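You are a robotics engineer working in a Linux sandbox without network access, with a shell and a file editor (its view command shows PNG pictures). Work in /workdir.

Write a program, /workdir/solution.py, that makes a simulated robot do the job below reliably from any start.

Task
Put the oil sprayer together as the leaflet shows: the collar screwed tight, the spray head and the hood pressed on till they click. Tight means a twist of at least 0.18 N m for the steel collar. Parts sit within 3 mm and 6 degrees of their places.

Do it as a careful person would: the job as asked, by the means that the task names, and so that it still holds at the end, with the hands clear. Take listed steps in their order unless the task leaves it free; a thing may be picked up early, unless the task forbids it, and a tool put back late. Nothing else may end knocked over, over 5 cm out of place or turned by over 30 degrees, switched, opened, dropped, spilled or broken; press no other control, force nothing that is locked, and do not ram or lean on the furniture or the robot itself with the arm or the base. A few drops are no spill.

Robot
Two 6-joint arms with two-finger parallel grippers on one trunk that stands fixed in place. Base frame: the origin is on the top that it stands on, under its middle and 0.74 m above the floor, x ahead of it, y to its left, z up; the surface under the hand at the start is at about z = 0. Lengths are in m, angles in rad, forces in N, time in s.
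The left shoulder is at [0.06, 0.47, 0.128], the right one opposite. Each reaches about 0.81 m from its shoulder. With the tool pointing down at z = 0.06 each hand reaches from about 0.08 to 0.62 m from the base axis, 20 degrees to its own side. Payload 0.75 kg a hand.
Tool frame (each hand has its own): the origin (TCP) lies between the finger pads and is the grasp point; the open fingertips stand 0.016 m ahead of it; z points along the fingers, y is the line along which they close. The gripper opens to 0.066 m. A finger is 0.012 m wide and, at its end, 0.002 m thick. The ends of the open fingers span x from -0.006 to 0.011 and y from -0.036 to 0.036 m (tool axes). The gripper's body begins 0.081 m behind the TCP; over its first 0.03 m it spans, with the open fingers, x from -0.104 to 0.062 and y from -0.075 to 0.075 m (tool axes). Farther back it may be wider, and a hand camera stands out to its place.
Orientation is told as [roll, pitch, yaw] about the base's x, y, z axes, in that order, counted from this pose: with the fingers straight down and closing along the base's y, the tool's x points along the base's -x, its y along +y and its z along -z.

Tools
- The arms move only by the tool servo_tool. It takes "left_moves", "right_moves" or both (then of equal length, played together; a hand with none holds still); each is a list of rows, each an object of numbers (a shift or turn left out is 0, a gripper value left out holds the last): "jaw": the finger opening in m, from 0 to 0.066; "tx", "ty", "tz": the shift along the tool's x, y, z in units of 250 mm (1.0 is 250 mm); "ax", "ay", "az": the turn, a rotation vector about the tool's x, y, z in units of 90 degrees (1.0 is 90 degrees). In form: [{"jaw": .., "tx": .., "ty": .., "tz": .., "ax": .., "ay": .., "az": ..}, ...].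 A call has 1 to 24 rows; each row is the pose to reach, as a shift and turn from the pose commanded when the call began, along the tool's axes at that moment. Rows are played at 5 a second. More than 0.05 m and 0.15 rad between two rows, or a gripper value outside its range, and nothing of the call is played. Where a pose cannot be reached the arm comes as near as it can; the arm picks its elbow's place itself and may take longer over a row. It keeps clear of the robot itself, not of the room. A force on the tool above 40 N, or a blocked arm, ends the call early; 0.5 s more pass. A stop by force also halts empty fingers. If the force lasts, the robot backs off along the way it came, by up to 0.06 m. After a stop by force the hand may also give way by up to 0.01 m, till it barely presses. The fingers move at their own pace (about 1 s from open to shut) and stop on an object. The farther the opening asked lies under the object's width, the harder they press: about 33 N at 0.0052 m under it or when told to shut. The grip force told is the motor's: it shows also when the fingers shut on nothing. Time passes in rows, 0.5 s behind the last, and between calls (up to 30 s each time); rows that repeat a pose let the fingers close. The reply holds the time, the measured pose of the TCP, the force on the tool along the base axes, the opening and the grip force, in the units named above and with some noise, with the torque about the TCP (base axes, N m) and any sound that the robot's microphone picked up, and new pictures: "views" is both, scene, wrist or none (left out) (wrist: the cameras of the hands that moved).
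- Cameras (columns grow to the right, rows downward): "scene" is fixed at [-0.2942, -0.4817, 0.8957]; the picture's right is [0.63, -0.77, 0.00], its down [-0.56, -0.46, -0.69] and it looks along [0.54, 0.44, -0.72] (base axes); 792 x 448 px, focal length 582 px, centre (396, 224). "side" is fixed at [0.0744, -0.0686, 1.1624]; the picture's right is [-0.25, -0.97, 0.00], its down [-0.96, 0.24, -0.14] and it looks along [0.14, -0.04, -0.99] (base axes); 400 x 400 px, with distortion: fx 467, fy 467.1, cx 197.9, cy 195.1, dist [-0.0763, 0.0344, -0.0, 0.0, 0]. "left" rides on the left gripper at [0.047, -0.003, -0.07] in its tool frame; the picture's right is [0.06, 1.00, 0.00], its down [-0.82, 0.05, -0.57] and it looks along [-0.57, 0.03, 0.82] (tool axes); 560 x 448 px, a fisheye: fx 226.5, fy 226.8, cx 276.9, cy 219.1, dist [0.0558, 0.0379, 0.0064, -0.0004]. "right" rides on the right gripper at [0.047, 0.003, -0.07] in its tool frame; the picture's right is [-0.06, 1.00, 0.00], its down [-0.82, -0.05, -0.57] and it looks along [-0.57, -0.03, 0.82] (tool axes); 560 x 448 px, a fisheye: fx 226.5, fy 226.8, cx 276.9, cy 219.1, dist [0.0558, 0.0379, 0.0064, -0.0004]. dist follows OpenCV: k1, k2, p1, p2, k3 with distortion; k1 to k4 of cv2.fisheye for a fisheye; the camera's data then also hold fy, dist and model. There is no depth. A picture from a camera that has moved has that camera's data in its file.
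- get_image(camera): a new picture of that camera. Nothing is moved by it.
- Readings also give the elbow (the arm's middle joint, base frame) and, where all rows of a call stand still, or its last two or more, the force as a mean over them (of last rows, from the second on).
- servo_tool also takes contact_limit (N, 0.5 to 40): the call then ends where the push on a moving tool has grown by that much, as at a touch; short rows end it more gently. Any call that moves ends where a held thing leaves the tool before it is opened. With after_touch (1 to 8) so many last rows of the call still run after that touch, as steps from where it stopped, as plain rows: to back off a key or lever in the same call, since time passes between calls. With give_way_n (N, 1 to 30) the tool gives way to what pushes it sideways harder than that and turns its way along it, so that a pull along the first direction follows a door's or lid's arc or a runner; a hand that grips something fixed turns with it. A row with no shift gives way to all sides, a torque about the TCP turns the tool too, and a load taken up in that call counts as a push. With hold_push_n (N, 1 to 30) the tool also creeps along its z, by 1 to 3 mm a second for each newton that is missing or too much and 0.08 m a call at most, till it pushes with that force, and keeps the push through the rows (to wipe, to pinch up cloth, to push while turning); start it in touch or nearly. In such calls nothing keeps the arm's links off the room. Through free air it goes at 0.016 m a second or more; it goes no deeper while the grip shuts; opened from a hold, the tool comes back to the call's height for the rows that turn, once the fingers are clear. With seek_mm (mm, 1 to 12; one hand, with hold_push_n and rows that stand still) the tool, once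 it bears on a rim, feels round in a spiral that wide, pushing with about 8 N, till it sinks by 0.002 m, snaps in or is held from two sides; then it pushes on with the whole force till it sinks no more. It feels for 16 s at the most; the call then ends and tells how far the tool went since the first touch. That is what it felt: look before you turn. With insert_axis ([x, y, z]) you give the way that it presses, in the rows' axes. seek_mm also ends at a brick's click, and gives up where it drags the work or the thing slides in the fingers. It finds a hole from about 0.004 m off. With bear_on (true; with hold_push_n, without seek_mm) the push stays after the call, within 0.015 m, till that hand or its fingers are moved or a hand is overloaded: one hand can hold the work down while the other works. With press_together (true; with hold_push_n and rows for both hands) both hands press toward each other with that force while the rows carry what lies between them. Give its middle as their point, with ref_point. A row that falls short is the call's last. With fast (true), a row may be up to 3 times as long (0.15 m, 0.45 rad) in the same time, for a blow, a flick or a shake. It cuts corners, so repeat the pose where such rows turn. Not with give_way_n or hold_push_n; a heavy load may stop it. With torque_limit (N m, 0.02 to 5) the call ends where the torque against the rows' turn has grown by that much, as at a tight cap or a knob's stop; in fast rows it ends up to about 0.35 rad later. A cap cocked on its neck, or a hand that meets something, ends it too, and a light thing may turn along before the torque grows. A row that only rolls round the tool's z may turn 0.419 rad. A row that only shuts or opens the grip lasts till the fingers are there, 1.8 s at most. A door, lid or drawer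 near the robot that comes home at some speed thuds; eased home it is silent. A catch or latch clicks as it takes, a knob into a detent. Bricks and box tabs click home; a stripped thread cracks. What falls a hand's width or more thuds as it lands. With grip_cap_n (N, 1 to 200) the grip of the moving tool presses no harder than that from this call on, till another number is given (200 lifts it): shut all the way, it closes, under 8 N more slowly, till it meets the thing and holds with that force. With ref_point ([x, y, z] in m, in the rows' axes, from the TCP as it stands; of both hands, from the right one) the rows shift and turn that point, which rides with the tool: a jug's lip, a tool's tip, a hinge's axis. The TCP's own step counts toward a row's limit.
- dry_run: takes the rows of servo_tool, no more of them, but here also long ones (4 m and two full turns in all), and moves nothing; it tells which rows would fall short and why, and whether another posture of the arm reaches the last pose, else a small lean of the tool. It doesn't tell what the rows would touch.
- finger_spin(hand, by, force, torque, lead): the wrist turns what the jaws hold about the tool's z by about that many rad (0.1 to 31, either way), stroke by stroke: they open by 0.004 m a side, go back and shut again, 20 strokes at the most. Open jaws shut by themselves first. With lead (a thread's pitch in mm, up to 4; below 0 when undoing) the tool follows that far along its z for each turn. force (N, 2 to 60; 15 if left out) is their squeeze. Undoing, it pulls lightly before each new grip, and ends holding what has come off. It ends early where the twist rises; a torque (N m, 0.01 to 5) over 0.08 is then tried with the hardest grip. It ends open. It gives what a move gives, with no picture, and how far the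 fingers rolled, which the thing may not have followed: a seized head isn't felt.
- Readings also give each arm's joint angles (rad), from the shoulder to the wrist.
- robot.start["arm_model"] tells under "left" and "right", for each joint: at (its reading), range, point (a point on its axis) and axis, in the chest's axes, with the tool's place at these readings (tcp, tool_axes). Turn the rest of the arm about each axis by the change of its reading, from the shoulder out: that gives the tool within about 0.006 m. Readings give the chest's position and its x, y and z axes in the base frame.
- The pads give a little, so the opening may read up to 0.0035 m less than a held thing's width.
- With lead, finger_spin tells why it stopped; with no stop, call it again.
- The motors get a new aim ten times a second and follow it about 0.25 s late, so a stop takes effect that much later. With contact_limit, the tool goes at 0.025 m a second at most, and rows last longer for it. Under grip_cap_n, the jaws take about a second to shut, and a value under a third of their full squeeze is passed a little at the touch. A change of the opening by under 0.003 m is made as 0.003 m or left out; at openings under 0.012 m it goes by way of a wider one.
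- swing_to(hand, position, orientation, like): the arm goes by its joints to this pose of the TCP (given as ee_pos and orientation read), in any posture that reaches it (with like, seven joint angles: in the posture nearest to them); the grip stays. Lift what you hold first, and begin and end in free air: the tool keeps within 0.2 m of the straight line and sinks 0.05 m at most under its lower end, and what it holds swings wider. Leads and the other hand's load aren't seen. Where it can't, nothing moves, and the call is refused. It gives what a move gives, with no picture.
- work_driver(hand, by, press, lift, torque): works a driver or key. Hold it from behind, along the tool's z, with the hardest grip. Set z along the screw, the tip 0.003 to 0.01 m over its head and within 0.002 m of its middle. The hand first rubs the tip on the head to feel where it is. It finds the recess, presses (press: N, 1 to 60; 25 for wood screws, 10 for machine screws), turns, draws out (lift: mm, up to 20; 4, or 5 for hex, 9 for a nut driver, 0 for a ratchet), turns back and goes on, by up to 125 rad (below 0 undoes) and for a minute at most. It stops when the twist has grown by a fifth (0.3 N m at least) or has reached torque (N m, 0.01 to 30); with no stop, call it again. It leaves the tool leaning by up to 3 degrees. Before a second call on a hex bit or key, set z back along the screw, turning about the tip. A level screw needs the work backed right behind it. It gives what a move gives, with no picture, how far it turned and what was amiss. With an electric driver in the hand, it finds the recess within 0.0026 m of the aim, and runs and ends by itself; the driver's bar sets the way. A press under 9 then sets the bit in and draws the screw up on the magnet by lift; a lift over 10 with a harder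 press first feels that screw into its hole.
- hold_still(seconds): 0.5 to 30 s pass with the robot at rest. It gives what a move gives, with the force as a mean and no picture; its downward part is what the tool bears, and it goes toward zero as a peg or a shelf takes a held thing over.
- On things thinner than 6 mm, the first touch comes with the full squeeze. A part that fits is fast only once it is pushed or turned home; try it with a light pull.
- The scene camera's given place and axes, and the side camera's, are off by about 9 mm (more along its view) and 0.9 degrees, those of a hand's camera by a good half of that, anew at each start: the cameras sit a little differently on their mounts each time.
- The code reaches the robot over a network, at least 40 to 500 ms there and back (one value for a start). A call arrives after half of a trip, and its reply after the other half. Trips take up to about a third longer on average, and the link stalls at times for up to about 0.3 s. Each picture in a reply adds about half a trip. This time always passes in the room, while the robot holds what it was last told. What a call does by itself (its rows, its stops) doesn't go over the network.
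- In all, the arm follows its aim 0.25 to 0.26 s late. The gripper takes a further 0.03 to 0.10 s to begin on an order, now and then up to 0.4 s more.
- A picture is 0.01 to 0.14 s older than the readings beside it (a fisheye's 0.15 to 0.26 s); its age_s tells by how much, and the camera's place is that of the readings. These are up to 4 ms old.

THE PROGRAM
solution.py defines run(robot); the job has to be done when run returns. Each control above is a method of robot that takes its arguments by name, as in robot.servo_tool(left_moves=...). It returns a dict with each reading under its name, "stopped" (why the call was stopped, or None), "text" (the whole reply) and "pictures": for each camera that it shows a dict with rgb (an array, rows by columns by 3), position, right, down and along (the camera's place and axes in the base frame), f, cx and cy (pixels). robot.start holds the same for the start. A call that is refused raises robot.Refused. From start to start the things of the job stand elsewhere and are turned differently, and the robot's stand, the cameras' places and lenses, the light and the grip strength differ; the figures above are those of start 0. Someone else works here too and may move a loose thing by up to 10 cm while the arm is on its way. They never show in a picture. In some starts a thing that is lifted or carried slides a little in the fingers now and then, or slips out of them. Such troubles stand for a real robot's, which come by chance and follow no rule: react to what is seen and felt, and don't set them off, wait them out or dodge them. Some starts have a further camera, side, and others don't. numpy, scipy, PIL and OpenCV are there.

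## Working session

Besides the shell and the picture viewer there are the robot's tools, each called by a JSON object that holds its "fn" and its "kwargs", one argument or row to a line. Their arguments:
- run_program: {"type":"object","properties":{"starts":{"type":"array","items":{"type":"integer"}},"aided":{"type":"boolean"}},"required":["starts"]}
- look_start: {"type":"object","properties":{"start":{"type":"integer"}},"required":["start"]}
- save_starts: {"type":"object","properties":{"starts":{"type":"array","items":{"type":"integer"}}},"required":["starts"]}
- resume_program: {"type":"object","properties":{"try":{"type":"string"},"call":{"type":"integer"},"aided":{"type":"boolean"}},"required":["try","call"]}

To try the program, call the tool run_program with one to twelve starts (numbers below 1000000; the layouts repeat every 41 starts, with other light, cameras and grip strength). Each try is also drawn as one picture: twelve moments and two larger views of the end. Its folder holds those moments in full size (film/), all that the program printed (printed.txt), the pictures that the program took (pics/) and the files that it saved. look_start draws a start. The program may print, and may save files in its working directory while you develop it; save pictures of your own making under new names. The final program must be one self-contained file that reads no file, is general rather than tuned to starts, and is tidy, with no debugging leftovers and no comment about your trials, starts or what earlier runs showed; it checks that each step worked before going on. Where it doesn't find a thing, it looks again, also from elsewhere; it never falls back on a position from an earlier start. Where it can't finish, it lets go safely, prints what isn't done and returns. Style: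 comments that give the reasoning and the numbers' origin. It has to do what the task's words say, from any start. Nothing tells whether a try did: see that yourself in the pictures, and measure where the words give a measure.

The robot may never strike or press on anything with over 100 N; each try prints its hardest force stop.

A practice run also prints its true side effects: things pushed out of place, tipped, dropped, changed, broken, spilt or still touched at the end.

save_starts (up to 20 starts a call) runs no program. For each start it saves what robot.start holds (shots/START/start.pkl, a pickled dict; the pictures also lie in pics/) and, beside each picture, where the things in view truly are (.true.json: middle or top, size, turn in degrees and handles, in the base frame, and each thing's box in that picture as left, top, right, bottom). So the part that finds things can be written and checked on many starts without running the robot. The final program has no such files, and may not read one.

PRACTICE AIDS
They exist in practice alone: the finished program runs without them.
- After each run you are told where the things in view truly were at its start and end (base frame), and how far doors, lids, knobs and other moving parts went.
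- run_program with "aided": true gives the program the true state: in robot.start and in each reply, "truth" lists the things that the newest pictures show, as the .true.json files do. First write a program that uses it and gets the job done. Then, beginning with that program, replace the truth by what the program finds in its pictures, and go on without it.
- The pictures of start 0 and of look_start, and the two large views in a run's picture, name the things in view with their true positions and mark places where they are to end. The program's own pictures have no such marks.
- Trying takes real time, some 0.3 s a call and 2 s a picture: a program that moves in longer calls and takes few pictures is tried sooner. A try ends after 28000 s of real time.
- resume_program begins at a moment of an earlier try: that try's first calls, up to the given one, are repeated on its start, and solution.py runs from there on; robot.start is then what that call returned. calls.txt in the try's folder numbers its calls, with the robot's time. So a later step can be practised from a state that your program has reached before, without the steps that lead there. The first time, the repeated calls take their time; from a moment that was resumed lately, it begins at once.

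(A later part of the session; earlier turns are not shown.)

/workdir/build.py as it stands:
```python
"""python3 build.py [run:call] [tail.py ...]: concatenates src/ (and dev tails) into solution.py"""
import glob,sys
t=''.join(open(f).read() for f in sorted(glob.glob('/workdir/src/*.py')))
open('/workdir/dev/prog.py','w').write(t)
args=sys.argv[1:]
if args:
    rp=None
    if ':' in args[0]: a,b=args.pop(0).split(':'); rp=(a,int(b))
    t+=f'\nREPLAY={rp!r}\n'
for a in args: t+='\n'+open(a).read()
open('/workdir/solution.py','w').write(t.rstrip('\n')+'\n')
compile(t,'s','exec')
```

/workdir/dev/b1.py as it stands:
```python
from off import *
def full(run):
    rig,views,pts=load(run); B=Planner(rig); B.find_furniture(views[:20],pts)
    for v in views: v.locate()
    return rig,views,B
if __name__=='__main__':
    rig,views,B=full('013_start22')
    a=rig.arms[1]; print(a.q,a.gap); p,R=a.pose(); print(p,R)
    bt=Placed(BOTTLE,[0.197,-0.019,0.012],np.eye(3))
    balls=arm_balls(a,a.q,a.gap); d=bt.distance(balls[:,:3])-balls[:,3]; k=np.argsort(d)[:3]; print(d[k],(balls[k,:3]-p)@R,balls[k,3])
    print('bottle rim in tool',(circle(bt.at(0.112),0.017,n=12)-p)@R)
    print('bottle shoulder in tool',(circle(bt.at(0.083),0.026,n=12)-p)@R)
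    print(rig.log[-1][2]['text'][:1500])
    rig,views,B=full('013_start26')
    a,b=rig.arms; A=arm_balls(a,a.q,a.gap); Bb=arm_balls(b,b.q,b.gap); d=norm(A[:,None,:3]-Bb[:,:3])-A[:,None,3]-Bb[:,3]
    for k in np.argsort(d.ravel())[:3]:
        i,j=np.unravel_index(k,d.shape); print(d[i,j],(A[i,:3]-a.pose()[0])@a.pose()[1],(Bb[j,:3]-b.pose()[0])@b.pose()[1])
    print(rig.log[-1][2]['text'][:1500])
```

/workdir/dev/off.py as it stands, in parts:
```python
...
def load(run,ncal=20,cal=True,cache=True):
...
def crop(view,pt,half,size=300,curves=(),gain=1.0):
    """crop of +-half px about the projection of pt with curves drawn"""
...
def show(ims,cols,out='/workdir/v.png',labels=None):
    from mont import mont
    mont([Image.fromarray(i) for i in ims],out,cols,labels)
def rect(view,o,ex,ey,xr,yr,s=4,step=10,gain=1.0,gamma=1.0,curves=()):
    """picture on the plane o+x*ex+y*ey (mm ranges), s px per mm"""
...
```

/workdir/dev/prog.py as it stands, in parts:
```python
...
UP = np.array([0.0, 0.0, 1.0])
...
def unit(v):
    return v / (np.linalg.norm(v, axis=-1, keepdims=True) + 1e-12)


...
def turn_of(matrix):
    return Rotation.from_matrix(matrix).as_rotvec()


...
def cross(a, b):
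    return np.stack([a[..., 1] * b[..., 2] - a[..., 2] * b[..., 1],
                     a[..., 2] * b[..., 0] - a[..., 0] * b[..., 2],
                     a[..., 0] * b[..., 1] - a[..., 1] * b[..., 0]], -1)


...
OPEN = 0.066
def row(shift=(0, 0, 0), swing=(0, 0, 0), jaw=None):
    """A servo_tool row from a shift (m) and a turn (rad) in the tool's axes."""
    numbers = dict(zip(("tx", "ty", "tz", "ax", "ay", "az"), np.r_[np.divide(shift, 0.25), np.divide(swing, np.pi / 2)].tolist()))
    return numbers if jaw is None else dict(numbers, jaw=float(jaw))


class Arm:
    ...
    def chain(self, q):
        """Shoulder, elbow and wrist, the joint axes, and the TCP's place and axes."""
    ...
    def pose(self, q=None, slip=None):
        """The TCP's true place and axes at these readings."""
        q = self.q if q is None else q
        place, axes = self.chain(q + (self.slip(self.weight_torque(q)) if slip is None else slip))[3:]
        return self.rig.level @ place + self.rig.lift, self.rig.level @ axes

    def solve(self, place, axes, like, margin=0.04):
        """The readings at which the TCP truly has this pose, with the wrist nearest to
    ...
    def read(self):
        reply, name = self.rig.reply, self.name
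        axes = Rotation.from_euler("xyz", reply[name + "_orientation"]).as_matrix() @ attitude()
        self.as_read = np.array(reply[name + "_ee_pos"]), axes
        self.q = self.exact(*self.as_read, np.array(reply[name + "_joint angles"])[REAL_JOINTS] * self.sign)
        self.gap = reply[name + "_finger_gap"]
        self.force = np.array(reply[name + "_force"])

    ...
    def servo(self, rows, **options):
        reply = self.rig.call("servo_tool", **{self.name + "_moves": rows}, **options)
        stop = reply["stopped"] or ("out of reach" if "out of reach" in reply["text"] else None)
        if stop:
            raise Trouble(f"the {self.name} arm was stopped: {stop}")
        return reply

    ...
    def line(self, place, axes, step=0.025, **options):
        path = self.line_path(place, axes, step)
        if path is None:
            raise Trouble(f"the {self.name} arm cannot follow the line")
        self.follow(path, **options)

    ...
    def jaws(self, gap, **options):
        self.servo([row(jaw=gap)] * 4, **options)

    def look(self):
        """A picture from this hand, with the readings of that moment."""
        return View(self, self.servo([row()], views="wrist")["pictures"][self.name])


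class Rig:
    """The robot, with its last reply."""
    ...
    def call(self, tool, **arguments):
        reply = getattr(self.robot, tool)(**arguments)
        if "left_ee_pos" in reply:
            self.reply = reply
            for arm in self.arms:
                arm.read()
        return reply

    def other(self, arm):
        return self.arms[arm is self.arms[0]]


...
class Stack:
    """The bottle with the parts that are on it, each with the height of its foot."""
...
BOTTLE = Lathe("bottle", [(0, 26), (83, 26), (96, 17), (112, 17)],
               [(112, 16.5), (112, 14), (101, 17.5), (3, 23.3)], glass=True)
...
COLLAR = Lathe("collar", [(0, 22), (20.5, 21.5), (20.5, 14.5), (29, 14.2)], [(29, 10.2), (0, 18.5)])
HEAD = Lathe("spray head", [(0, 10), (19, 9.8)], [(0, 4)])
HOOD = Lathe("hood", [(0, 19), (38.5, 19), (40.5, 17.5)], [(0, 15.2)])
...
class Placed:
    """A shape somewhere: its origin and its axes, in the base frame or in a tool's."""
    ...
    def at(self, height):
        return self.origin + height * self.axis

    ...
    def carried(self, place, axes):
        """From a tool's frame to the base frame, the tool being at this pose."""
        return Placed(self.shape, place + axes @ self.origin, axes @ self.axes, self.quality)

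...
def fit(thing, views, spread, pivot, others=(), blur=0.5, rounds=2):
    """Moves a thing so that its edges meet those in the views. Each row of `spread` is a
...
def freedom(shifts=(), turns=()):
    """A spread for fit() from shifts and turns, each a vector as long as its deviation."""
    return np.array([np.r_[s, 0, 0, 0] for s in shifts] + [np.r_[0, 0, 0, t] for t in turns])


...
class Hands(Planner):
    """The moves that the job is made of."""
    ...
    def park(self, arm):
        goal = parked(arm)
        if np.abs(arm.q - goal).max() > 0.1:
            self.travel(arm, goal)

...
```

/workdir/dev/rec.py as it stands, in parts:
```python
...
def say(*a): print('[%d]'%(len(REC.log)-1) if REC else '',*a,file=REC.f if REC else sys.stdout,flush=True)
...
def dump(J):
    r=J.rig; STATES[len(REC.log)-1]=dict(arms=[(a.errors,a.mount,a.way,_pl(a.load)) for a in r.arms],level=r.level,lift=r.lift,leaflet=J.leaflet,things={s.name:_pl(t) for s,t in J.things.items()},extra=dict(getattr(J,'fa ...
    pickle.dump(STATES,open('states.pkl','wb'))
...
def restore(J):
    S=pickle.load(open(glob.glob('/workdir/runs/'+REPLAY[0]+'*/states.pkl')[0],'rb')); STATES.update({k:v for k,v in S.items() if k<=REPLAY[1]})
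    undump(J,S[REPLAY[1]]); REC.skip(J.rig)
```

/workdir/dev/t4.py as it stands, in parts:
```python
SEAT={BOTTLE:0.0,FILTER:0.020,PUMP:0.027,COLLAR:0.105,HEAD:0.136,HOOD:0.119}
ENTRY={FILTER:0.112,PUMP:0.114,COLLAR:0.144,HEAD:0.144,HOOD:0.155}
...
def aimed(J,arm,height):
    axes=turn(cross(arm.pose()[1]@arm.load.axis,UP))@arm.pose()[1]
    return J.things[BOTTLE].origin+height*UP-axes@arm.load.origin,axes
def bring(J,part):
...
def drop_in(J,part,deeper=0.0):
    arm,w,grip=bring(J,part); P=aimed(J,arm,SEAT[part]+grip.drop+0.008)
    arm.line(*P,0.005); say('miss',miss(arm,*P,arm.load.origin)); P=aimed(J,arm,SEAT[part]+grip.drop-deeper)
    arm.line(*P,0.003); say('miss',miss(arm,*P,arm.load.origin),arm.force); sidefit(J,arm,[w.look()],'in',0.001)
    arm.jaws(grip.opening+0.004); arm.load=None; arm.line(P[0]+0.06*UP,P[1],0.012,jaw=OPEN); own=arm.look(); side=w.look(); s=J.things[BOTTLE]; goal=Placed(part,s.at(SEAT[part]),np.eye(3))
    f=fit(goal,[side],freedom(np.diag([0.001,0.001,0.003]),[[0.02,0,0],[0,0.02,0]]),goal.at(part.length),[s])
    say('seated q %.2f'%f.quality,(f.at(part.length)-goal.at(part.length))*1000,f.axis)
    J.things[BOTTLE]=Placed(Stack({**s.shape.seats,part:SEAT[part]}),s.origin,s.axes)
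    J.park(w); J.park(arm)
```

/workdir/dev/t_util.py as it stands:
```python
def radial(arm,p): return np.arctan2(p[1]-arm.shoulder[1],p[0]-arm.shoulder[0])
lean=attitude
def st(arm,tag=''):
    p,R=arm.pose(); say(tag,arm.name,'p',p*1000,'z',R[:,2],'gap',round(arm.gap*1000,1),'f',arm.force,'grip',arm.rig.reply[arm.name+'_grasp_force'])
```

```bash
cd /workdir && grep -v "^left_\|^right_\|^chest" runs/015_start0/out.txt | cut -c1-600
```

```text
[190] left 0.389694724197683 4.247500430415684 [ 0.1792 -0.0046  0.0842] [ 0.1697  0.9842 -0.0508]
[190] right 0.3597366198485582 4.273149933873671 [0.1787 0.0032 0.0842] [ 0.2833 -0.9577 -0.0508]
[193] holder sees 0.15480213 [ 0.5627  1.3652 -2.9039]
[194] around left p [177.9025   6.0375  84.4252] z [ 0.2784 -0.959  -0.0525] gap 66.0 f [-0.7 -1.3 -1.1] grip 0.1
[195] holds left p [178.1109   6.0482  84.5273] z [ 0.2784 -0.959  -0.0524] gap 51.2 f [-0.6 -2.   0.2] grip 32.7
[199] worker sees 0.16270742 [0.8463 3.1655 0.5834]
[201] worker sees 0.15561719 [0.6062 3.2917 1.3204]
[202] at right p [180.4206   2.4471 138.8295] z [-0.0003  0.0005 -1.    ] gap 65.5 f [ 1.5 11.   2.1] grip 0.1
[205]    #205 finger_spin stopped=None  {'fingers rolled': 1.972, 'strokes': 5}
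[205] time_s: 581.8
fingers rolled: 1.972
strokes: 5
[205] spun right p [183.7196   4.3506 117.6927] z [-0.0111  0.0017 -0.9999] gap 66.0 f [-1.2 -1.3  3.2] grip 0.0
[205]  left p [179.4955   6.7494  84.7295] z [ 0.2814 -0.9582 -0.0513] gap 51.2 f [-0.2 -0.1  0.2] grip 33.0
[205] [1.3316 0.4932 1.2394 0.0079 1.3775 3.058 ]
[208]    #208 finger_spin stopped=None  {'fingers rolled': 0.052, 'strokes': 3}
[208] time_s: 644.8
fingers rolled: 0.052
strokes: 3
[208] spun right p [191.0374   7.0362 116.5951] z [-0.0251 -0.0138 -0.9996] gap 65.8 f [ -1.6 -10.8   0.9] grip 0.0
[208]  left p [178.3003   6.5705  84.6985] z [ 0.2795 -0.9587 -0.0529] gap 51.2 f [-0.4  0.3  0.3] grip 33.0
[208] [1.3149 0.525  1.1901 0.0172 1.4137 3.0643]
[211]    #211 finger_spin stopped=the force on the tool changed by as much as was asked; the commanded pose is now the measured one  {'fingers rolled': 0.017, 'strokes': 1}
[211] time_s: 688.5
stopped: the force on the tool changed by as much as was asked; the commanded pose is now the measured one
fingers rolled: 0.017
strokes: 1
[211] spun right p [185.2476   7.9758 162.1661] z [-0.038  -0.0352 -0.9987] gap 65.5 f [-1.8 -7.9 -5.5] grip 0.0
[211]  left p [178.9814   6.7232  84.4936] z [ 0.2813 -0.9582 -0.0532] gap 51.2 f [-0.4 -0.6  0.2] grip 32.1
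[211] [1.3242 0.5301 1.0299 0.0241 1.5927 3.0547]
[213] real time 288
```

```bash
cd /workdir/dev && cat > b6.py <<'E'
from b1 import *
import sys
rig,views,B=full('015_start0')
for k in (205,208): print('\n'.join(l for l in rig.log[k][2]['text'].split('\n') if not l.startswith(('left_','chest')))); print({x:y for x,y in rig.log[k][2].items() if not x.startswith(('left','right','chest','text'))})
ims=[];L=[]
for v in views:
    if v.k>=203: ims.append(crop(v,np.array([0.18,0.003,0.125]),110 if v.arm.name=='left' else 120,380)); L.append(f'{v.k} {v.arm.name}')
show(ims,4,labels=L)
E
python3 b6.py; tail -12 ../runs/015_start0/calls.txt
```

```text
time_s: 581.8
right_ee_pos: [0.1762, 0.0131, 0.1163]
right_orientation: [-0.005, 0.032, -1.728]
right_force: [-1.2, -1.3, 3.2]
right_mean force: [-1.3, -1.61, 2.74]
right_wrist_torque: [-0.15, -0.04, 0.0]
right_finger_gap: 0.066
right_grasp_force: 0.0
right_joint angles: [1.332, 0.494, 0.0, 1.239, 0.009, 1.377, 3.056]
right_elbow: [0.106, -0.2808, 0.3639]
fingers rolled: 1.972
strokes: 5
{'stopped': None, 'time_s': 581.8, 'fingers rolled': 1.972, 'strokes': 5, 'pictures': {}}
time_s: 644.8
right_ee_pos: [0.1836, 0.0159, 0.1151]
right_orientation: [-0.016, 0.014, -1.752]
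right_force: [-1.6, -10.8, 0.9]
right_mean force: [-0.1, -6.72, 2.07]
right_wrist_torque: [0.31, -0.21, -0.05]
right_finger_gap: 0.0658
right_grasp_force: 0.0
right_joint angles: [1.314, 0.525, 0.0, 1.19, 0.017, 1.414, 3.065]
right_elbow: [0.1111, -0.2749, 0.3579]
fingers rolled: 0.052
strokes: 3
{'stopped': None, 'time_s': 644.8, 'fingers rolled': 0.052, 'strokes': 3, 'pictures': {}}
202 513.0 s servo_tool
203 514.1 s servo_tool
204 515.5 s servo_tool
205 581.8 s finger_spin
206 582.9 s servo_tool
207 584.3 s servo_tool
208 644.8 s finger_spin
209 646.0 s servo_tool
210 647.4 s servo_tool
211 688.5 s finger_spin
212 689.6 s servo_tool
213 691.0 s servo_tool
```

View /workdir/v.png

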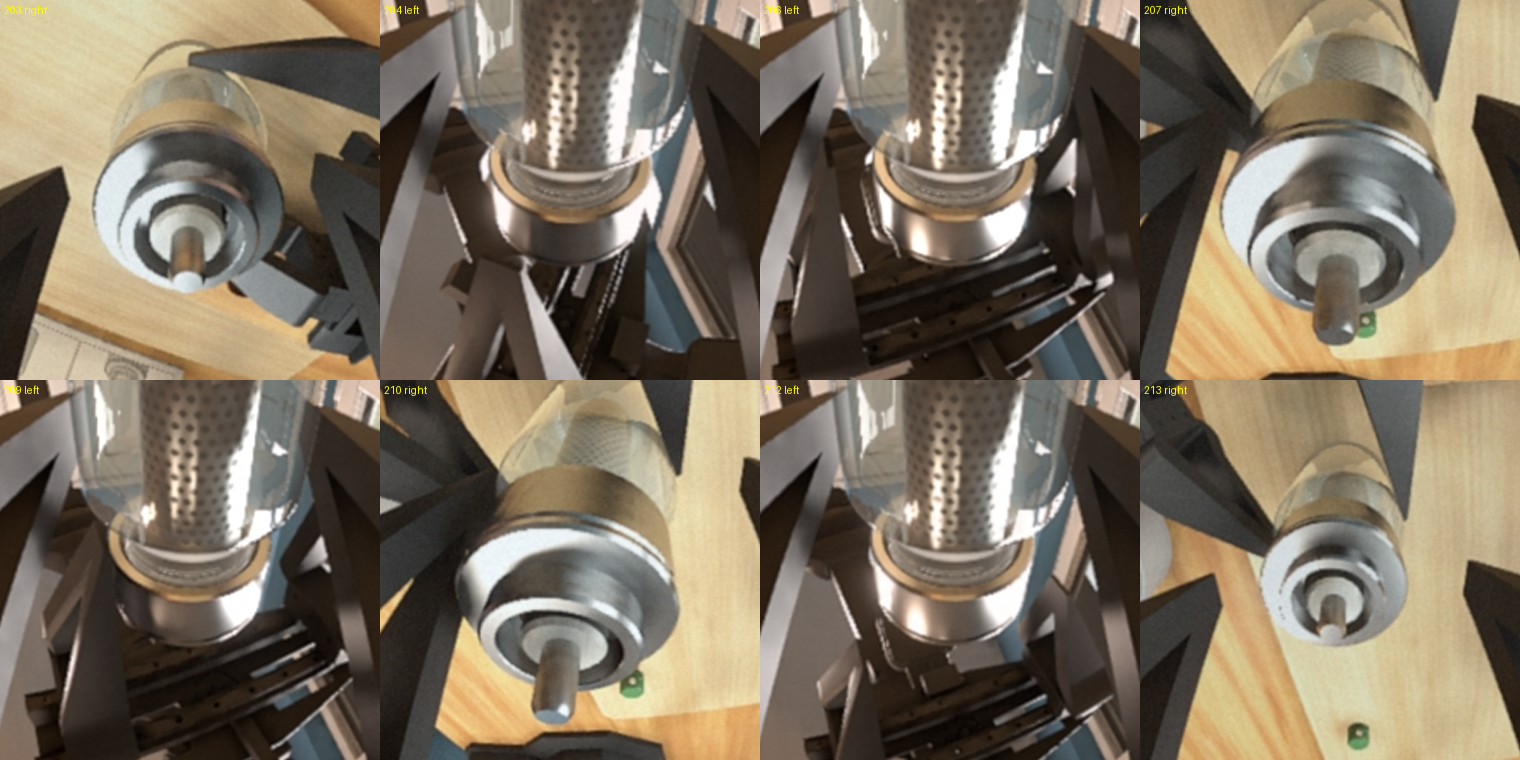

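View /workdir/runs/015_start0/film.png

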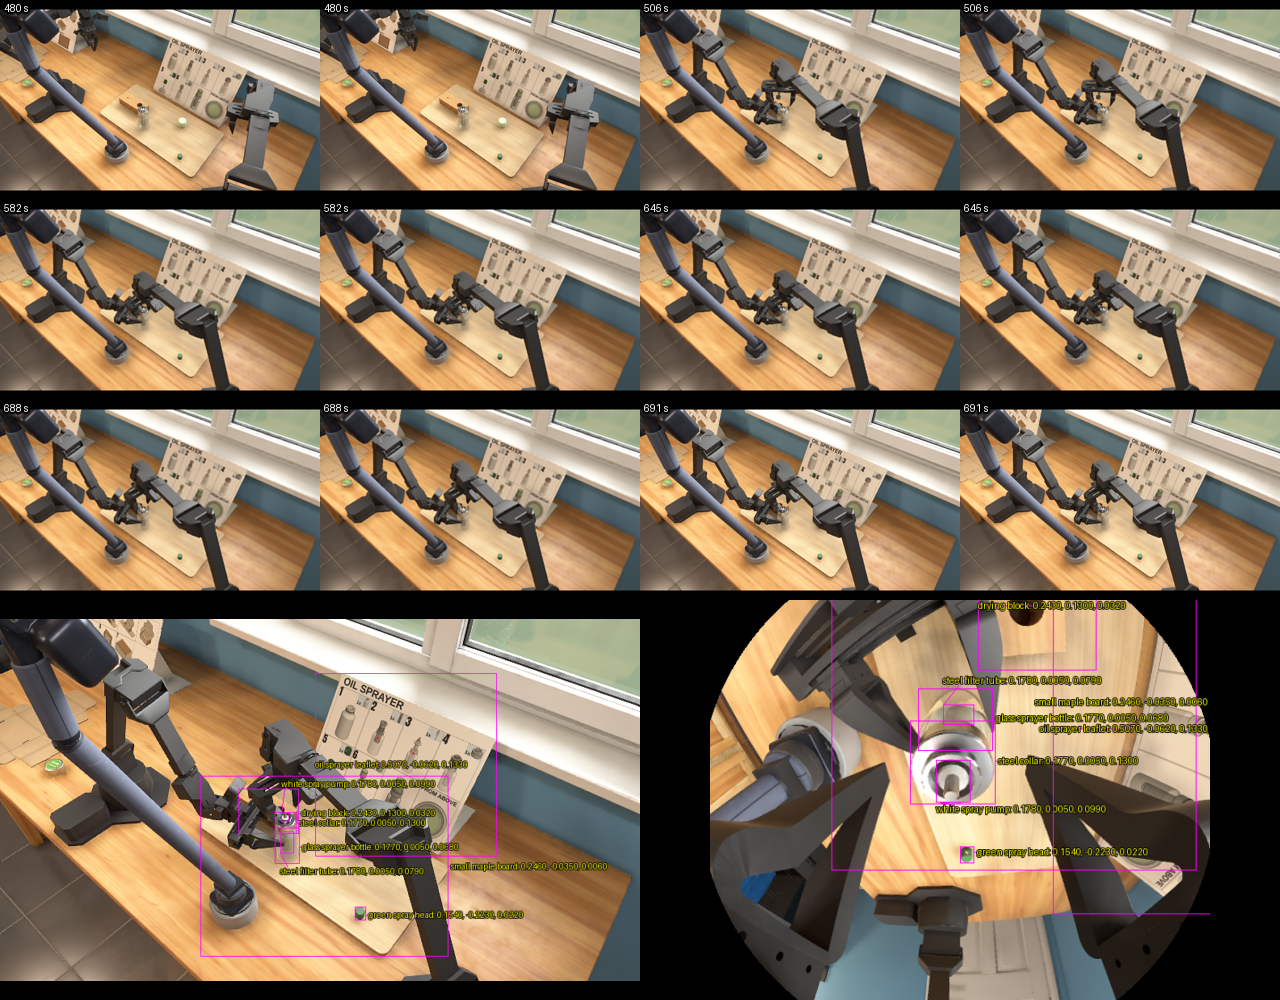

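```bash
cd /workdir && cat > dev/t6.py <<'E'
def tq(arm,tag):
    r=arm.rig.reply; p,R=arm.pose(); w=arm.rig.other(arm)
    say(tag,'q5 %.3f'%arm.q[5],'p',p*1000,'gap %.1f'%(arm.gap*1000),'grip',r[arm.name+'_grasp_force'],'f',arm.force,'tz',r[arm.name+'_wrist_torque'][2],'holder tz',r[w.name+'_wrist_torque'][2],w.pose()[0]*1000,r.get('heard'),(r['stopped'] or '')[:70])
def roll(arm,by,step,dz=0.0,jaw=None,pre=0,**o):
    n=int(abs(by)/step)+1
    rows=[row(jaw=jaw)]*pre+[row((0,0,dz*k/n),(0,0,by*k/n),jaw) for k in range(1,n+1)]
    return arm.rig.call('servo_tool',**{arm.name+'_moves':rows},**o)
@recorded
def run(robot):
    J=Hands(Rig(robot)); restore(J); w,arm=J.rig.arms; tq(arm,'start'); p0,R0=arm.pose()
    for k in range(6):
        roll(arm,-1.2-arm.q[5],0.4,jaw=0.056,pre=2); tq(arm,'back')
        arm.jaws(0.0,grip_cap_n=10); tq(arm,'shut')
        for j in range(3):
            r=roll(arm,0.8,0.07,0.0006+(0.001 if k==j==0 else 0),torque_limit=0.25); tq(arm,'turn')
            if r['stopped']: break
        if r['stopped']: break
    w.look(); dump(J)
    for j in range(6):
        roll(arm,0.04,0.02); tq(arm,'more')
    arm.jaws(0.06); tq(arm,'open')
E
python3 build.py 015_start0:204 dev/rec.py dev/t_util.py dev/t4.py dev/t6.py
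```

```text
(no output)
```

{"fn": "resume_program", "kwargs": {
  "try": "015_start0",
  "call": 204
}}

```text
start 0: the program ran to its end; ended at 626 s after 38 calls; force stops 0; side effects: os bottle is still touched; picture: runs/016_start0/film.png
truly, at the start (base frame, m): glass sprayer bottle middle [0.216, -0.158, 0.068], turned 66.0 degrees; steel filter tube middle [0.287, 0.172, 0.059], turned 145.0 degrees; white spray pump middle [0.287, -0.007, 0.023], turned 102.0 degrees; steel collar middle [0.342, 0.096, 0.027], turned 8.0 degrees; green spray head middle [0.154, -0.223, 0.022], turned 167.0 degrees; pale green hood middle [0.3, -0.129, 0.032], turned 102.0 degrees; drying block middle [0.243, 0.13, 0.032], turned -89.0 degrees
truly, at the end (base frame, m): glass sprayer bottle middle [0.179, 0.005, 0.068], turned 81.0 degrees; steel filter tube middle [0.179, 0.005, 0.079], turned 171.0 degrees; white spray pump middle [0.179, 0.005, 0.099], turned 153.0 degrees; steel collar middle [0.179, 0.005, 0.125], turned 149.0 degrees; green spray head middle [0.154, -0.223, 0.022], turned 167.0 degrees; pale green hood middle [0.3, -0.129, 0.032], turned 102.0 degrees; small maple board middle [0.246, -0.035, 0.006], turned -89.0 degrees; drying block middle [0.244, 0.13, 0.032], turned -89.0 degrees; oil sprayer leaflet middle [0.507, -0.062, 0.133], turned -90.0 degrees
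```

```bash
cd /workdir && cat runs/016_start0/out.txt | cut -c1-260
```

```text
[204] start q5 0.769 p [180.6187   2.3373 138.826 ] gap 65.5 grip 0.0 f [1.9 9.4 2. ] tz -0.02 holder tz 0.04 [178.5089   6.1608  84.7447] None 
[205] back q5 -1.188 p [180.91     2.3432 139.6123] gap 55.5 grip 0.0 f [0.7 3.7 0.3] tz 0.02 holder tz 0.05 [178.6103   6.377   84.627 ] None 
[206] shut q5 -1.194 p [181.3083   2.089  139.7028] gap 42.4 grip 8.2 f [2.  3.7 0.3] tz 0.0 holder tz 0.05 [178.7791   6.462   84.6362] None 
[207] turn q5 -0.411 p [181.4134   2.2192 139.3087] gap 42.4 grip 8.7 f [0.3 2.7 0.2] tz 0.05 holder tz 0.06 [179.3683   6.8159  84.5225] None 
[208] turn q5 0.393 p [181.1007   2.5114 138.5904] gap 42.3 grip 8.7 f [0.4 0.9 0.3] tz 0.05 holder tz 0.02 [179.4874   6.8419  84.4255] None 
[209] turn q5 1.196 p [180.8095   2.6215 138.2941] gap 42.3 grip 8.7 f [-1.5 -2.7 -0.4] tz 0.04 holder tz 0.0 [179.1843   6.69    84.5374] None 
[210] back q5 -1.184 p [181.282    2.1111 137.6767] gap 56.3 grip 0.1 f [-0.3 -1.8 -2.4] tz 0.02 holder tz -0.03 [179.1824   6.7855  84.4344] None 
[211] shut q5 -1.190 p [181.487    1.9169 138.0854] gap 43.0 grip 9.0 f [ -2.8 -10.3  -2.2] tz 0.0 holder tz 0.04 [178.8127   6.4619  84.9408] None 
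[212] turn q5 -0.407 p [181.5824   1.7138 137.9988] gap 43.0 grip 8.8 f [ 1.9 11.4  3.5] tz 0.04 holder tz 0.02 [179.192    6.5053  85.1297] None 
[213] turn q5 0.398 p [181.1927   1.5418 136.8846] gap 43.0 grip 8.4 f [-1.2 -3.6  0.5] tz 0.04 holder tz -0.01 [179.4669   6.6155  84.6415] None 
[214] turn q5 1.199 p [180.0878   1.7236 136.9919] gap 43.0 grip 8.7 f [0.6 4.4 0.9] tz 0.08 holder tz -0.11 [178.7307   6.1707  85.1506] None 
[215] back q5 -1.179 p [180.8891   1.2418 137.0946] gap 55.9 grip 0.2 f [1.8 6.2 1.4] tz -0.01 holder tz -0.04 [178.8116   6.3683  84.8562] None 
[216] shut q5 -1.190 p [181.0774   0.8789 136.918 ] gap 42.8 grip 9.4 f [-1.1 -3.5 -0.1] tz -0.01 holder tz -0.09 [178.1942   6.1806  84.8635] None 
[217] turn q5 -0.400 p [181.4765   0.851  137.0076] gap 42.8 grip 8.5 f [ -1.9 -12.2   0.8] tz 0.06 holder tz -0.04 [179.3342   6.5989  85.2471] None 
[218] turn q5 0.397 p [180.9695   1.2524 136.7106] gap 42.8 grip 9.1 f [-0.5  1.5  0.8] tz 0.07 holder tz -0.06 [179.3888   6.5565  85.3759] None 
[219] turn q5 1.204 p [180.1132   2.0308 136.48  ] gap 42.8 grip 8.8 f [0.2 0.9 0.7] tz 0.06 holder tz -0.05 [179.2896   6.4444  85.4818] None 
[220] back q5 -1.181 p [180.7212   2.8477 136.1612] gap 55.6 grip 0.0 f [-0.1  4.4  2.4] tz 0.02 holder tz -0.02 [179.103    6.4542  85.1523] None 
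[221] shut q5 -1.193 p [180.6082   2.7377 136.1575] gap 42.4 grip 9.8 f [-2.4 -4.2 -0.1] tz -0.02 holder tz -0.06 [179.1922   6.5761  85.1347] None 
[222] turn q5 -0.405 p [181.1195   2.7713 135.5579] gap 42.4 grip 9.0 f [0.4 3.6 0.8] tz 0.07 holder tz 0.0 [178.7936   6.4311  84.9654] None 
[223] turn q5 0.394 p [181.1049   2.2796 135.7884] gap 42.4 grip 8.7 f [-0.8 -1.5  0. ] tz 0.1 holder tz -0.09 [178.1082   5.9665  85.2719] None 
[224] turn q5 1.196 p [181.5859   2.0994 134.5407] gap 42.4 grip 8.7 f [ 3.6 12.3  5.6] tz 0.1 holder tz 0.1 [178.6622   6.4014  84.6511] None 
[225] back q5 -1.176 p [181.3777   1.264  135.1968] gap 56.4 grip 0.0 f [ -3.3 -15.3  -4.9] tz -0.01 holder tz 0.0 [178.6553   6.3821  84.772 ] None 
[226] shut q5 -1.192 p [181.5712   1.3489 135.4864] gap 43.3 grip 8.6 f [ -3.7 -13.6  -0.4] tz 0.0 holder tz -0.05 [178.6898   6.4261  84.753 ] None 
[227] turn q5 -0.399 p [181.2789   1.2647 134.9874] gap 43.3 grip 9.5 f [-1.5 -4.2  0.3] tz 0.03 holder tz -0.02 [178.849    6.5053  84.6539] None 
[228] turn q5 0.402 p [180.8871   1.4719 134.6949] gap 43.3 grip 9.0 f [-1.  -8.1  0.4] tz 0.03 holder tz -0.1 [179.061    6.5354  84.7576] None 
[229] turn q5 1.201 p [180.7896   2.149  134.2618] gap 43.3 grip 8.9 f [ 3.  11.2  6.2] tz 0.07 holder tz 0.0 [179.3638   6.6887  84.5454] None 
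[230] back q5 -1.182 p [180.4956   1.9397 133.7558] gap 56.4 grip 0.1 f [ -4.2 -14.6  -4.8] tz -0.03 holder tz 0.04 [179.249    6.6636  84.5483] None 
[231] shut q5 -1.193 p [181.3761   1.9532 133.6623] gap 42.1 grip 9.6 f [0.1 4.2 3. ] tz -0.03 holder tz 0.03 [178.9363   6.4896  84.4782] None 
[232] turn q5 -0.416 p [181.3613   1.9183 133.3453] gap 42.3 grip 9.5 f [-0.7  0.3  2.8] tz 0.33 holder tz -0.13 [179.0581   6.5304  84.4706] None 
[233] turn q5 0.395 p [179.8723   0.4666 133.2076] gap 42.8 grip 7.9 f [-1.3 -4.8  1.2] tz 0.22 holder tz -0.14 [179.6928   7.0317  84.541 ] None 
[234] turn q5 1.195 p [175.7306   2.2276 133.1012] gap 40.9 grip 9.8 f [ -3.7 -10.7  -0.1] tz 0.2 holder tz -0.18 [182.0191   7.748   84.9949] None 
[236] more q5 1.226 p [175.7263   2.5249 133.0983] gap 40.6 grip 8.0 f [-2.9 -3.2  0.7] tz 0.22 holder tz -0.24 [182.6589   8.0386  84.6939] None 
[237] more q5 1.281 p [174.6808   3.2354 133.2873] gap 39.4 grip 9.3 f [-4.1 -4.7  0.2] tz 0.13 holder tz -0.13 [183.0344   8.0767  84.784 ] None 
[238] more q5 1.313 p [174.5801   3.6252 133.1728] gap 39.0 grip 7.9 f [-3.1  4.1  4.6] tz 0.18 holder tz -0.19 [183.5469   8.0457  84.8672] None 
[239] more q5 1.355 p [174.0919   3.7454 133.1649] gap 38.4 grip 8.3 f [-2.3  6.2  3.8] tz 0.17 holder tz -0.1 [183.734    8.042   84.8842] None 
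[240] more q5 1.394 p [173.409    4.3506 133.0599] gap 38.1 grip 8.2 f [-1.8  6.8  4.1] tz 0.2 holder tz -0.17 [183.949    8.0832  84.8553] None 
[241] more q5 1.440 p [173.003    4.7844 133.0567] gap 37.6 grip 8.7 f [-2.   5.3  2.7] tz 0.11 holder tz -0.05 [184.0267   7.9683  84.8672] None 
[242] open q5 1.447 p [179.4333   3.0645 133.0323] gap 59.5 grip 0.1 f [-0.8 -0.3 -0.8] tz 0.01 holder tz 0.11 [180.2748   6.7858  84.551 ] None 
[242] real time 185
```

```bash
cd /workdir && sed -i 's/undump(J,S\[REPLAY\[1\]\])/undump(J,S[max(k for k in S if k<=REPLAY[1])])/' dev/rec.py && python3 - <<'E'
t=open('dev/t6.py').read(); t=t[:t.index('@recorded')]; open('dev/t6.py','w').write(t)
open('dev/t7.py','w').write('''
@recorded
def run(robot):
    J=Hands(Rig(robot)); restore(J); w,arm=J.rig.arms; tq(arm,'start')
    arm.jaws(0.0,grip_cap_n=16); tq(arm,'shut')
    r=roll(arm,2.35,0.1,0.001,torque_limit=0.12); tq(arm,'turn'); say(r['stopped'])
    for j in range(5):
        roll(arm,0.025,0.03); tq(arm,'more')
    dump(J)
    arm.jaws(0.06); tq(arm,'open'); arm.jaws(0.0,grip_cap_n=200); tq(arm,'shut')
    for j in range(12):
        roll(arm,0.025,0.03); tq(arm,'more')
    arm.jaws(0.06); tq(arm,'open')
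''')
E
python3 build.py 016_start0:230 dev/rec.py dev/t_util.py dev/t4.py dev/t6.py dev/t7.py; cp runs/015_start0/states.pkl /tmp/s.pkl; python3 -c "
import pickle;print(pickle.load(open('/workdir/runs/016_start0/states.pkl','rb')).keys())"
```

```text
dict_keys([190, 204, 235])
```

{"fn": "resume_program", "kwargs": {
  "try": "016_start0",
  "call": 230
}}

```text
start 0: the program ran to its end; ended at 629 s after 22 calls; force stops 0; side effects: os bottle is still touched; picture: runs/017_start0/film.png
truly, at the start (base frame, m): glass sprayer bottle middle [0.216, -0.158, 0.068], turned 66.0 degrees; steel filter tube middle [0.287, 0.172, 0.059], turned 145.0 degrees; white spray pump middle [0.287, -0.007, 0.023], turned 102.0 degrees; steel collar middle [0.342, 0.096, 0.027], turned 8.0 degrees; green spray head middle [0.154, -0.223, 0.022], turned 167.0 degrees; pale green hood middle [0.3, -0.129, 0.032], turned 102.0 degrees; drying block middle [0.243, 0.13, 0.032], turned -89.0 degrees
truly, at the end (base frame, m): glass sprayer bottle middle [0.177, 0.005, 0.068], turned 80.0 degrees; steel filter tube middle [0.177, 0.005, 0.079], turned 169.0 degrees; white spray pump middle [0.177, 0.005, 0.098], turned 150.0 degrees; steel collar middle [0.177, 0.005, 0.125], turned 143.0 degrees; green spray head middle [0.154, -0.223, 0.022], turned 167.0 degrees; pale green hood middle [0.3, -0.129, 0.032], turned 102.0 degrees; small maple board middle [0.246, -0.035, 0.006], turned -89.0 degrees; drying block middle [0.243, 0.13, 0.032], turned -89.0 degrees; oil sprayer leaflet middle [0.507, -0.062, 0.133], turned -90.0 degrees
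```

```bash
cd /workdir && cat runs/017_start0/out.txt | cut -c1-260
```

```text
[230] start q5 -1.182 p [180.4956   1.9397 133.7558] gap 56.4 grip 0.1 f [ -4.2 -14.6  -4.8] tz -0.03 holder tz 0.04 [179.249    6.6636  84.5483] None 
[231] shut q5 -1.193 p [181.2778   1.8577 133.7509] gap 41.8 grip 14.6 f [-0.3  3.6  3.2] tz -0.03 holder tz -0.01 [178.7818   6.4296  84.753 ] None 
[232]    #232 servo_tool stopped=stopped in row 8 (right hand): the torque grew by the amount asked; the commanded pose is now the measured one  {'stopped in row 8 (right hand)': 'the torque grew by the amount asked; the commanded pose is now the measured one'
[232] turn q5 -0.534 p [181.2798   1.8684 133.4607] gap 41.8 grip 15.0 f [0.6 2.2 0.1] tz -0.16 holder tz 0.07 [178.9701   6.4376  84.855 ] None stopped in row 8 (right hand): the torque grew by the amount asked; th
[232] stopped in row 8 (right hand): the torque grew by the amount asked; the commanded pose is now the measured one
[233] more q5 -0.536 p [181.2877   1.8666 133.4608] gap 41.8 grip 15.0 f [0.1 0.  0.9] tz 0.23 holder tz -0.19 [178.9541   6.5346  84.8507] None 
[234] more q5 -0.517 p [181.2795   1.8546 133.4564] gap 41.8 grip 14.2 f [1.4 4.7 2.7] tz 0.22 holder tz -0.21 [178.9556   6.5462  84.8376] None 
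[235] more q5 -0.493 p [181.2823   1.852  133.4558] gap 41.8 grip 14.0 f [-1.4 -3.6  0.3] tz 0.36 holder tz -0.25 [178.8614   6.5422  84.8357] None 
[236] more q5 -0.471 p [181.1859   1.9652 133.4596] gap 41.8 grip 14.3 f [-1.8 -8.   0.4] tz 0.37 holder tz -0.27 [178.8773   6.565   84.8262] None 
[237] more q5 -0.450 p [181.1794   1.9656 133.4591] gap 41.8 grip 14.6 f [ 1.4  0.3 -0.1] tz 0.37 holder tz -0.26 [178.8644   6.5438  84.8396] None 
[238] open q5 -0.425 p [181.0734   1.9253 133.4459] gap 59.8 grip 0.0 f [0.2 1.  1. ] tz 0.06 holder tz -0.06 [178.7724   6.5403  84.7414] None 
[239] shut q5 -0.425 p [181.1771   1.9469 133.3552] gap 41.5 grip 33.1 f [0.7 1.9 1.3] tz 0.01 holder tz -0.08 [178.7724   6.5403  84.7414] None 
[240] more q5 -0.425 p [181.1686   1.949  133.3552] gap 41.5 grip 33.3 f [-1.1 -1.4  0. ] tz 0.32 holder tz -0.26 [178.7724   6.5403  84.7414] None 
[241] more q5 -0.408 p [181.0799   1.9727 133.3634] gap 41.5 grip 32.4 f [1.2 0.7 1.5] tz 0.48 holder tz -0.33 [178.7724   6.5403  84.7414] None 
[242] more q5 -0.388 p [181.0932   1.9914 133.3703] gap 41.5 grip 32.4 f [ 0.4 -0.1  0.2] tz 0.57 holder tz -0.35 [178.6783   6.5457  84.7426] None 
[243] more q5 -0.365 p [180.9051   1.9715 133.3647] gap 41.5 grip 32.4 f [0.9 0.4 0.9] tz 0.65 holder tz -0.44 [178.621    6.564   84.7391] None 
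[244] more q5 -0.348 p [180.7989   1.9815 133.3677] gap 41.5 grip 32.5 f [2.  7.1 2.7] tz 0.72 holder tz -0.5 [178.5086   6.7501  84.6178] None 
[245] more q5 -0.325 p [180.6878   1.7761 133.083 ] gap 41.5 grip 32.9 f [-1.5 -8.5 -0.5] tz 0.77 holder tz -0.56 [178.3718   6.6814  84.6527] None 
[246] more q5 -0.301 p [180.593    1.5575 132.9915] gap 41.7 grip 32.8 f [-1.7 -9.5 -0.2] tz 0.78 holder tz -0.53 [178.2163   6.6949  84.6435] None 
[247] more q5 -0.283 p [180.4878   1.4633 132.9933] gap 41.7 grip 32.6 f [0.5 3.2 3.8] tz 0.9 holder tz -0.57 [178.1987   6.7687  84.5549] None 
[248] more q5 -0.256 p [180.4033   1.4635 132.8968] gap 41.8 grip 32.9 f [1.6 4.1 4.4] tz 0.92 holder tz -0.59 [178.1035   6.7646  84.552 ] None 
[249] more q5 -0.229 p [180.3949   1.4751 132.8973] gap 41.8 grip 32.8 f [2.  3.6 4.3] tz 0.83 holder tz -0.55 [178.1079   6.7634  84.554 ] None 
[250] more q5 -0.196 p [180.2806   0.8782 133.0033] gap 42.1 grip 32.9 f [-0.1 -8.8 -0.5] tz 0.78 holder tz -0.51 [178.021    6.759   84.5536] None 
[251] more q5 -0.181 p [180.2844   0.8753 133.0027] gap 42.1 grip 33.4 f [-1.1 -3.3  0.3] tz 0.82 holder tz -0.57 [178.0012   6.8325  84.5613] None 
[252] open q5 -0.122 p [181.0792   1.8335 132.9572] gap 60.1 grip 0.1 f [0.1 0.  0.5] tz 0.01 holder tz -0.09 [178.0909   6.8355  84.5591] None 
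[252] real time 44
```

```bash
cd /workdir && sed -i 's/HEAD:0.136,HOOD:0.119/HEAD:0.136,HOOD:0.119/' dev/t4.py && cat > dev/t8.py <<'E'
def press(J,part):
    arm,w,grip=bring(J,part); dump(J)
    push(J,part,arm,w,grip)
def push(J,part,arm,w,grip):
    P=aimed(J,arm,SEAT[part]+0.002); arm.line(*P,0.003); foot=J.things[BOTTLE].origin
    def rep(tag): say(tag,'foot',(arm.load.carried(*arm.pose()).origin-foot)*1000,'f',arm.force,'gap %.1f'%(arm.gap*1000),J.rig.reply.get('heard'))
    rep('near'); w.look()
    for k in range(8):
        p,R=arm.pose(); q=arm.solve(p-0.002*UP,R,arm.q); a,A=arm.chain(arm.q)[3:]; b,B=arm.chain(q)[3:]
        r=arm.servo([row(A.T@(b-a),turn_of(A.T@B))]*3); rep('push')
        if r.get('heard') or arm.force[2]>28: break
    w.look(); arm.jaws(grip.opening+0.004); rep('open'); arm.load=None; p,R=arm.pose(); arm.line(p+0.06*UP,R,0.012,jaw=OPEN); side=w.look(); s=J.things[BOTTLE]; goal=Placed(part,s.at(SEAT[part]),np.eye(3))
    f=fit(goal,[side],freedom(np.diag([0.001,0.001,0.003]),[[0.02,0,0],[0,0.02,0]]),goal.at(part.length),[s])
    say('seated q %.2f'%f.quality,(f.at(part.length)-goal.at(part.length))*1000,f.axis)
    J.things[BOTTLE]=Placed(Stack({**s.shape.seats,part:SEAT[part]}),np.r_[s.origin[:2],0.012],s.axes)
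    J.park(w); J.park(arm); dump(J)
E
cat > dev/t9.py <<'E'
@recorded
def run(robot):
    J=Hands(Rig(robot)); restore(J); w,arm=J.rig.arms
    arm.jaws(OPEN,grip_cap_n=200); p,R=arm.pose(); arm.line(p+0.05*UP,R,0.012); w.jaws(OPEN); p,R=w.pose(); w.line(p-0.06*R[:,2],R,0.012)
    s=J.things[BOTTLE]; J.things[BOTTLE]=Placed(Stack({**s.shape.seats,COLLAR:0.0985}),[0.179,0.004,0.012],s.axes)
    J.park(arm); J.park(w); dump(J)
    press(J,HEAD); press(J,HOOD)
E
python3 build.py 017_start0:237 dev/rec.py dev/t_util.py dev/t4.py dev/t8.py dev/t9.py
```

```text
(no output)
```

{"fn": "resume_program", "kwargs": {
  "try": "017_start0",
  "call": 237
}}

```text
start 0: the program ran to its end; ended at 843 s after 93 calls; force stops 0; side effects: none; picture: runs/018_start0/film.png
truly, at the start (base frame, m): glass sprayer bottle middle [0.216, -0.158, 0.068], turned 66.0 degrees; steel filter tube middle [0.287, 0.172, 0.059], turned 145.0 degrees; white spray pump middle [0.287, -0.007, 0.023], turned 102.0 degrees; steel collar middle [0.342, 0.096, 0.027], turned 8.0 degrees; green spray head middle [0.154, -0.223, 0.022], turned 167.0 degrees; pale green hood middle [0.3, -0.129, 0.032], turned 102.0 degrees; drying block middle [0.243, 0.13, 0.032], turned -89.0 degrees
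truly, at the end (base frame, m): glass sprayer bottle middle [0.178, 0.006, 0.068], turned 81.0 degrees; steel filter tube middle [0.179, 0.006, 0.079], turned 171.0 degrees; steel collar middle [0.178, 0.006, 0.125], turned 151.0 degrees; pale green hood middle [0.178, 0.006, 0.156], turned 73.0 degrees; drying block middle [0.244, 0.131, 0.032], turned -89.0 degrees
```

```bash
cd /workdir && cat runs/018_start0/out.txt | cut -c1-220
```

```text
[245] mount spray head 1.711474304187175 right 0.0095 [ 0.  0. -1.]
[248] pick spray head q 0.36 [ 0.3847  0.6964 -1.7162] standing
[250] pick spray head q 0.37 [-0.1063  0.1124 -0.3053] standing
[254] at right p [ 153.5065 -222.1632   29.6929] z [ 0.0019  0.0045 -1.    ] gap 37.9 f [ 2.6  4.6 -1.1] grip 0.0
[255] gripped right p [ 153.6301 -222.1797   29.7862] z [ 0.0033  0.0036 -1.    ] gap 19.3 f [1.9 1.6 0.1] grip 33.4
[256] inhand gripped q 0.38 [-1.7142  0.3663  0.3612] turn [0.2423 4.4538 0.    ]
[258] inhand lifted q 0.35 [-5.6437  0.052   4.5707] turn [ 0.2831 -1.9607  0.    ]
[260] inhand over q 0.33 [-1.3027  0.5408 -0.6549] turn [0.3916 4.1521 0.    ]
[260] lookouts 3.6 5.0
[266] two stack q 0.14 [ 2.2108 -3.1751  0.4148] held q 0.24 [ 0.0419 -1.5869  1.0216] foot [ -3.1273   3.0775 155.0968] tilt [1.1713 1.6246]
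[270] aimed stack q 0.13 [ 0.1025 -0.1147 -0.194 ] held q 0.21 [-0.0311 -0.4282  0.3913] foot [ -0.4711  -0.1812 147.2953] tilt [0.8087 1.5367]
[271] near foot [  0.438   -0.1107 143.2934] f [-1.1 -6.4 -3.9] gap 19.3 None
[273] push foot [  0.2967  -0.2135 143.8169] f [0.1 1.  1.9] gap 19.3 None
[274] push foot [  0.4823   0.1248 143.8857] f [1.6 9.6 7.9] gap 19.3 None
[275] push foot [  0.4919   0.7635 142.4559] f [2.1 9.1 9.3] gap 19.3 None
[276] push foot [  0.8179   1.5652 142.0291] f [ 3.  14.3 12.9] gap 19.3 None
[277] push foot [  0.7131   1.5428 141.0144] f [ 2.7 14.1 14.9] gap 19.3 None
[278] push foot [  0.6157   1.4392 140.689 ] f [ 1.9 14.2 14.6] gap 19.3 None
[279] push foot [  0.5492   1.2788 140.2578] f [ 2.9 14.4 15.9] gap 19.3 None
[280] push foot [  0.554   1.348 140.136] f [ 3.7 13.8 15.5] gap 19.3 None
[282] open foot [  0.7246   0.746  136.5137] f [0.7 2.3 4.6] gap 42.4 None
[284] seated q 0.18 [ 0.3089 -0.2676  4.2619] [-0.0054 -0.01    0.9999]
[288] mount hood 0.9285632282409237 right 0.02 [ 0.  0. -1.]
[291] pick hood q 0.38 [-1.3335  0.0325  0.8544] standing
[293] pick hood q 0.37 [ 0.2217  0.1267 -0.4594] standing
[295] at right p [ 301.5909 -131.189    42.0869] z [ 0.0014  0.0033 -1.    ] gap 55.9 f [ 0.9  2.5 -2.7] grip 0.0
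[296] gripped right p [ 301.5962 -131.1907   42.2923] z [ 0.0019  0.0041 -1.    ] gap 36.0 f [0.4 1.2 0.6] grip 33.0
[297] inhand gripped q 0.39 [ 0.3149  0.371  -0.4555] turn [ 0.0756 -0.0687  0.    ]
[299] inhand lifted q 0.37 [ 0.217   0.2164 -0.4084] turn [-0.2185 -0.3829 -0.    ]
[301] inhand over q 0.38 [ 0.255   0.4277 -0.819 ] turn [0.0796 0.2004 0.    ]
[301] lookouts 4.2 5.4
[308] two stack q 0.12 [0.3519 0.796  2.5293] held q 0.23 [ 0.3084 -1.0984  0.0424] foot [ -3.0811  -2.0961 165.5087] tilt [0.9663 0.8062]
[312] aimed stack q 0.11 [0.3547 0.0872 0.2287] held q 0.39 [0.6328 0.4813 0.8287] foot [  0.1131   0.6651 157.5507] tilt [-1.2163 -0.9897]
[313] near foot [ -0.4144   0.2361 122.6969] f [0.9 7.8 4.2] gap 36.0 None
[315] push foot [ -0.3862   0.0914 122.6901] f [0.4 8.8 4.9] gap 36.0 None
[316] push foot [ -0.1676   0.7001 122.6609] f [ 2.5 14.7  9.1] gap 36.0 None
[317] push foot [  0.2643   1.2462 122.8285] f [ 3.2 16.9 13.5] gap 36.0 None
[318] push foot [  0.3975   1.3668 122.6901] f [ 3.  16.7 14.3] gap 36.0 None
[319] push foot [  0.4206   1.4342 122.6485] f [ 3.8 16.7 15.9] gap 36.0 None
[320] push foot [  0.5266   1.8119 122.5507] f [ 2.9 13.1 15.4] gap 36.0 None
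[321] push foot [  0.4619   1.8187 122.2071] f [ 1.9 14.8 17.9] gap 36.0 None
[322] push foot [  0.5862   2.0855 121.8795] f [ 2.2 14.6 17.9] gap 36.0 None
[324] open foot [  0.1864   0.7282 117.0443] f [-0.2  1.6  5.6] gap 60.0 None
[326] seated q 0.22 [0.4989 0.0695 4.6189] [-0.0216  0.0181  0.9996]
[330] real time 199
```

```bash
cd /workdir/dev && cat > b7.py <<'E'
from b1 import *
run=sys.argv[1]; ks=[int(k) for k in sys.argv[2].split(',')]; c=np.array([float(x) for x in sys.argv[3].split(',')]+[0.012])
rig,views,B=full(run); ims=[];L=[]
for v in views:
    if v.k in ks:
        ray=unit((c-v.centre)*[1,1,0]); ims.append(rect(v,c,cross(ray,UP),-UP,(-32,32),(-200,-85),4,gamma=0.8)); L.append(f'{v.k} {v.arm.name}')
show(ims,6,labels=L)
E
python3 b7.py 018_start0 270,272,281,284,312,326 0.1805,0.002
```

```text
(no output)
```

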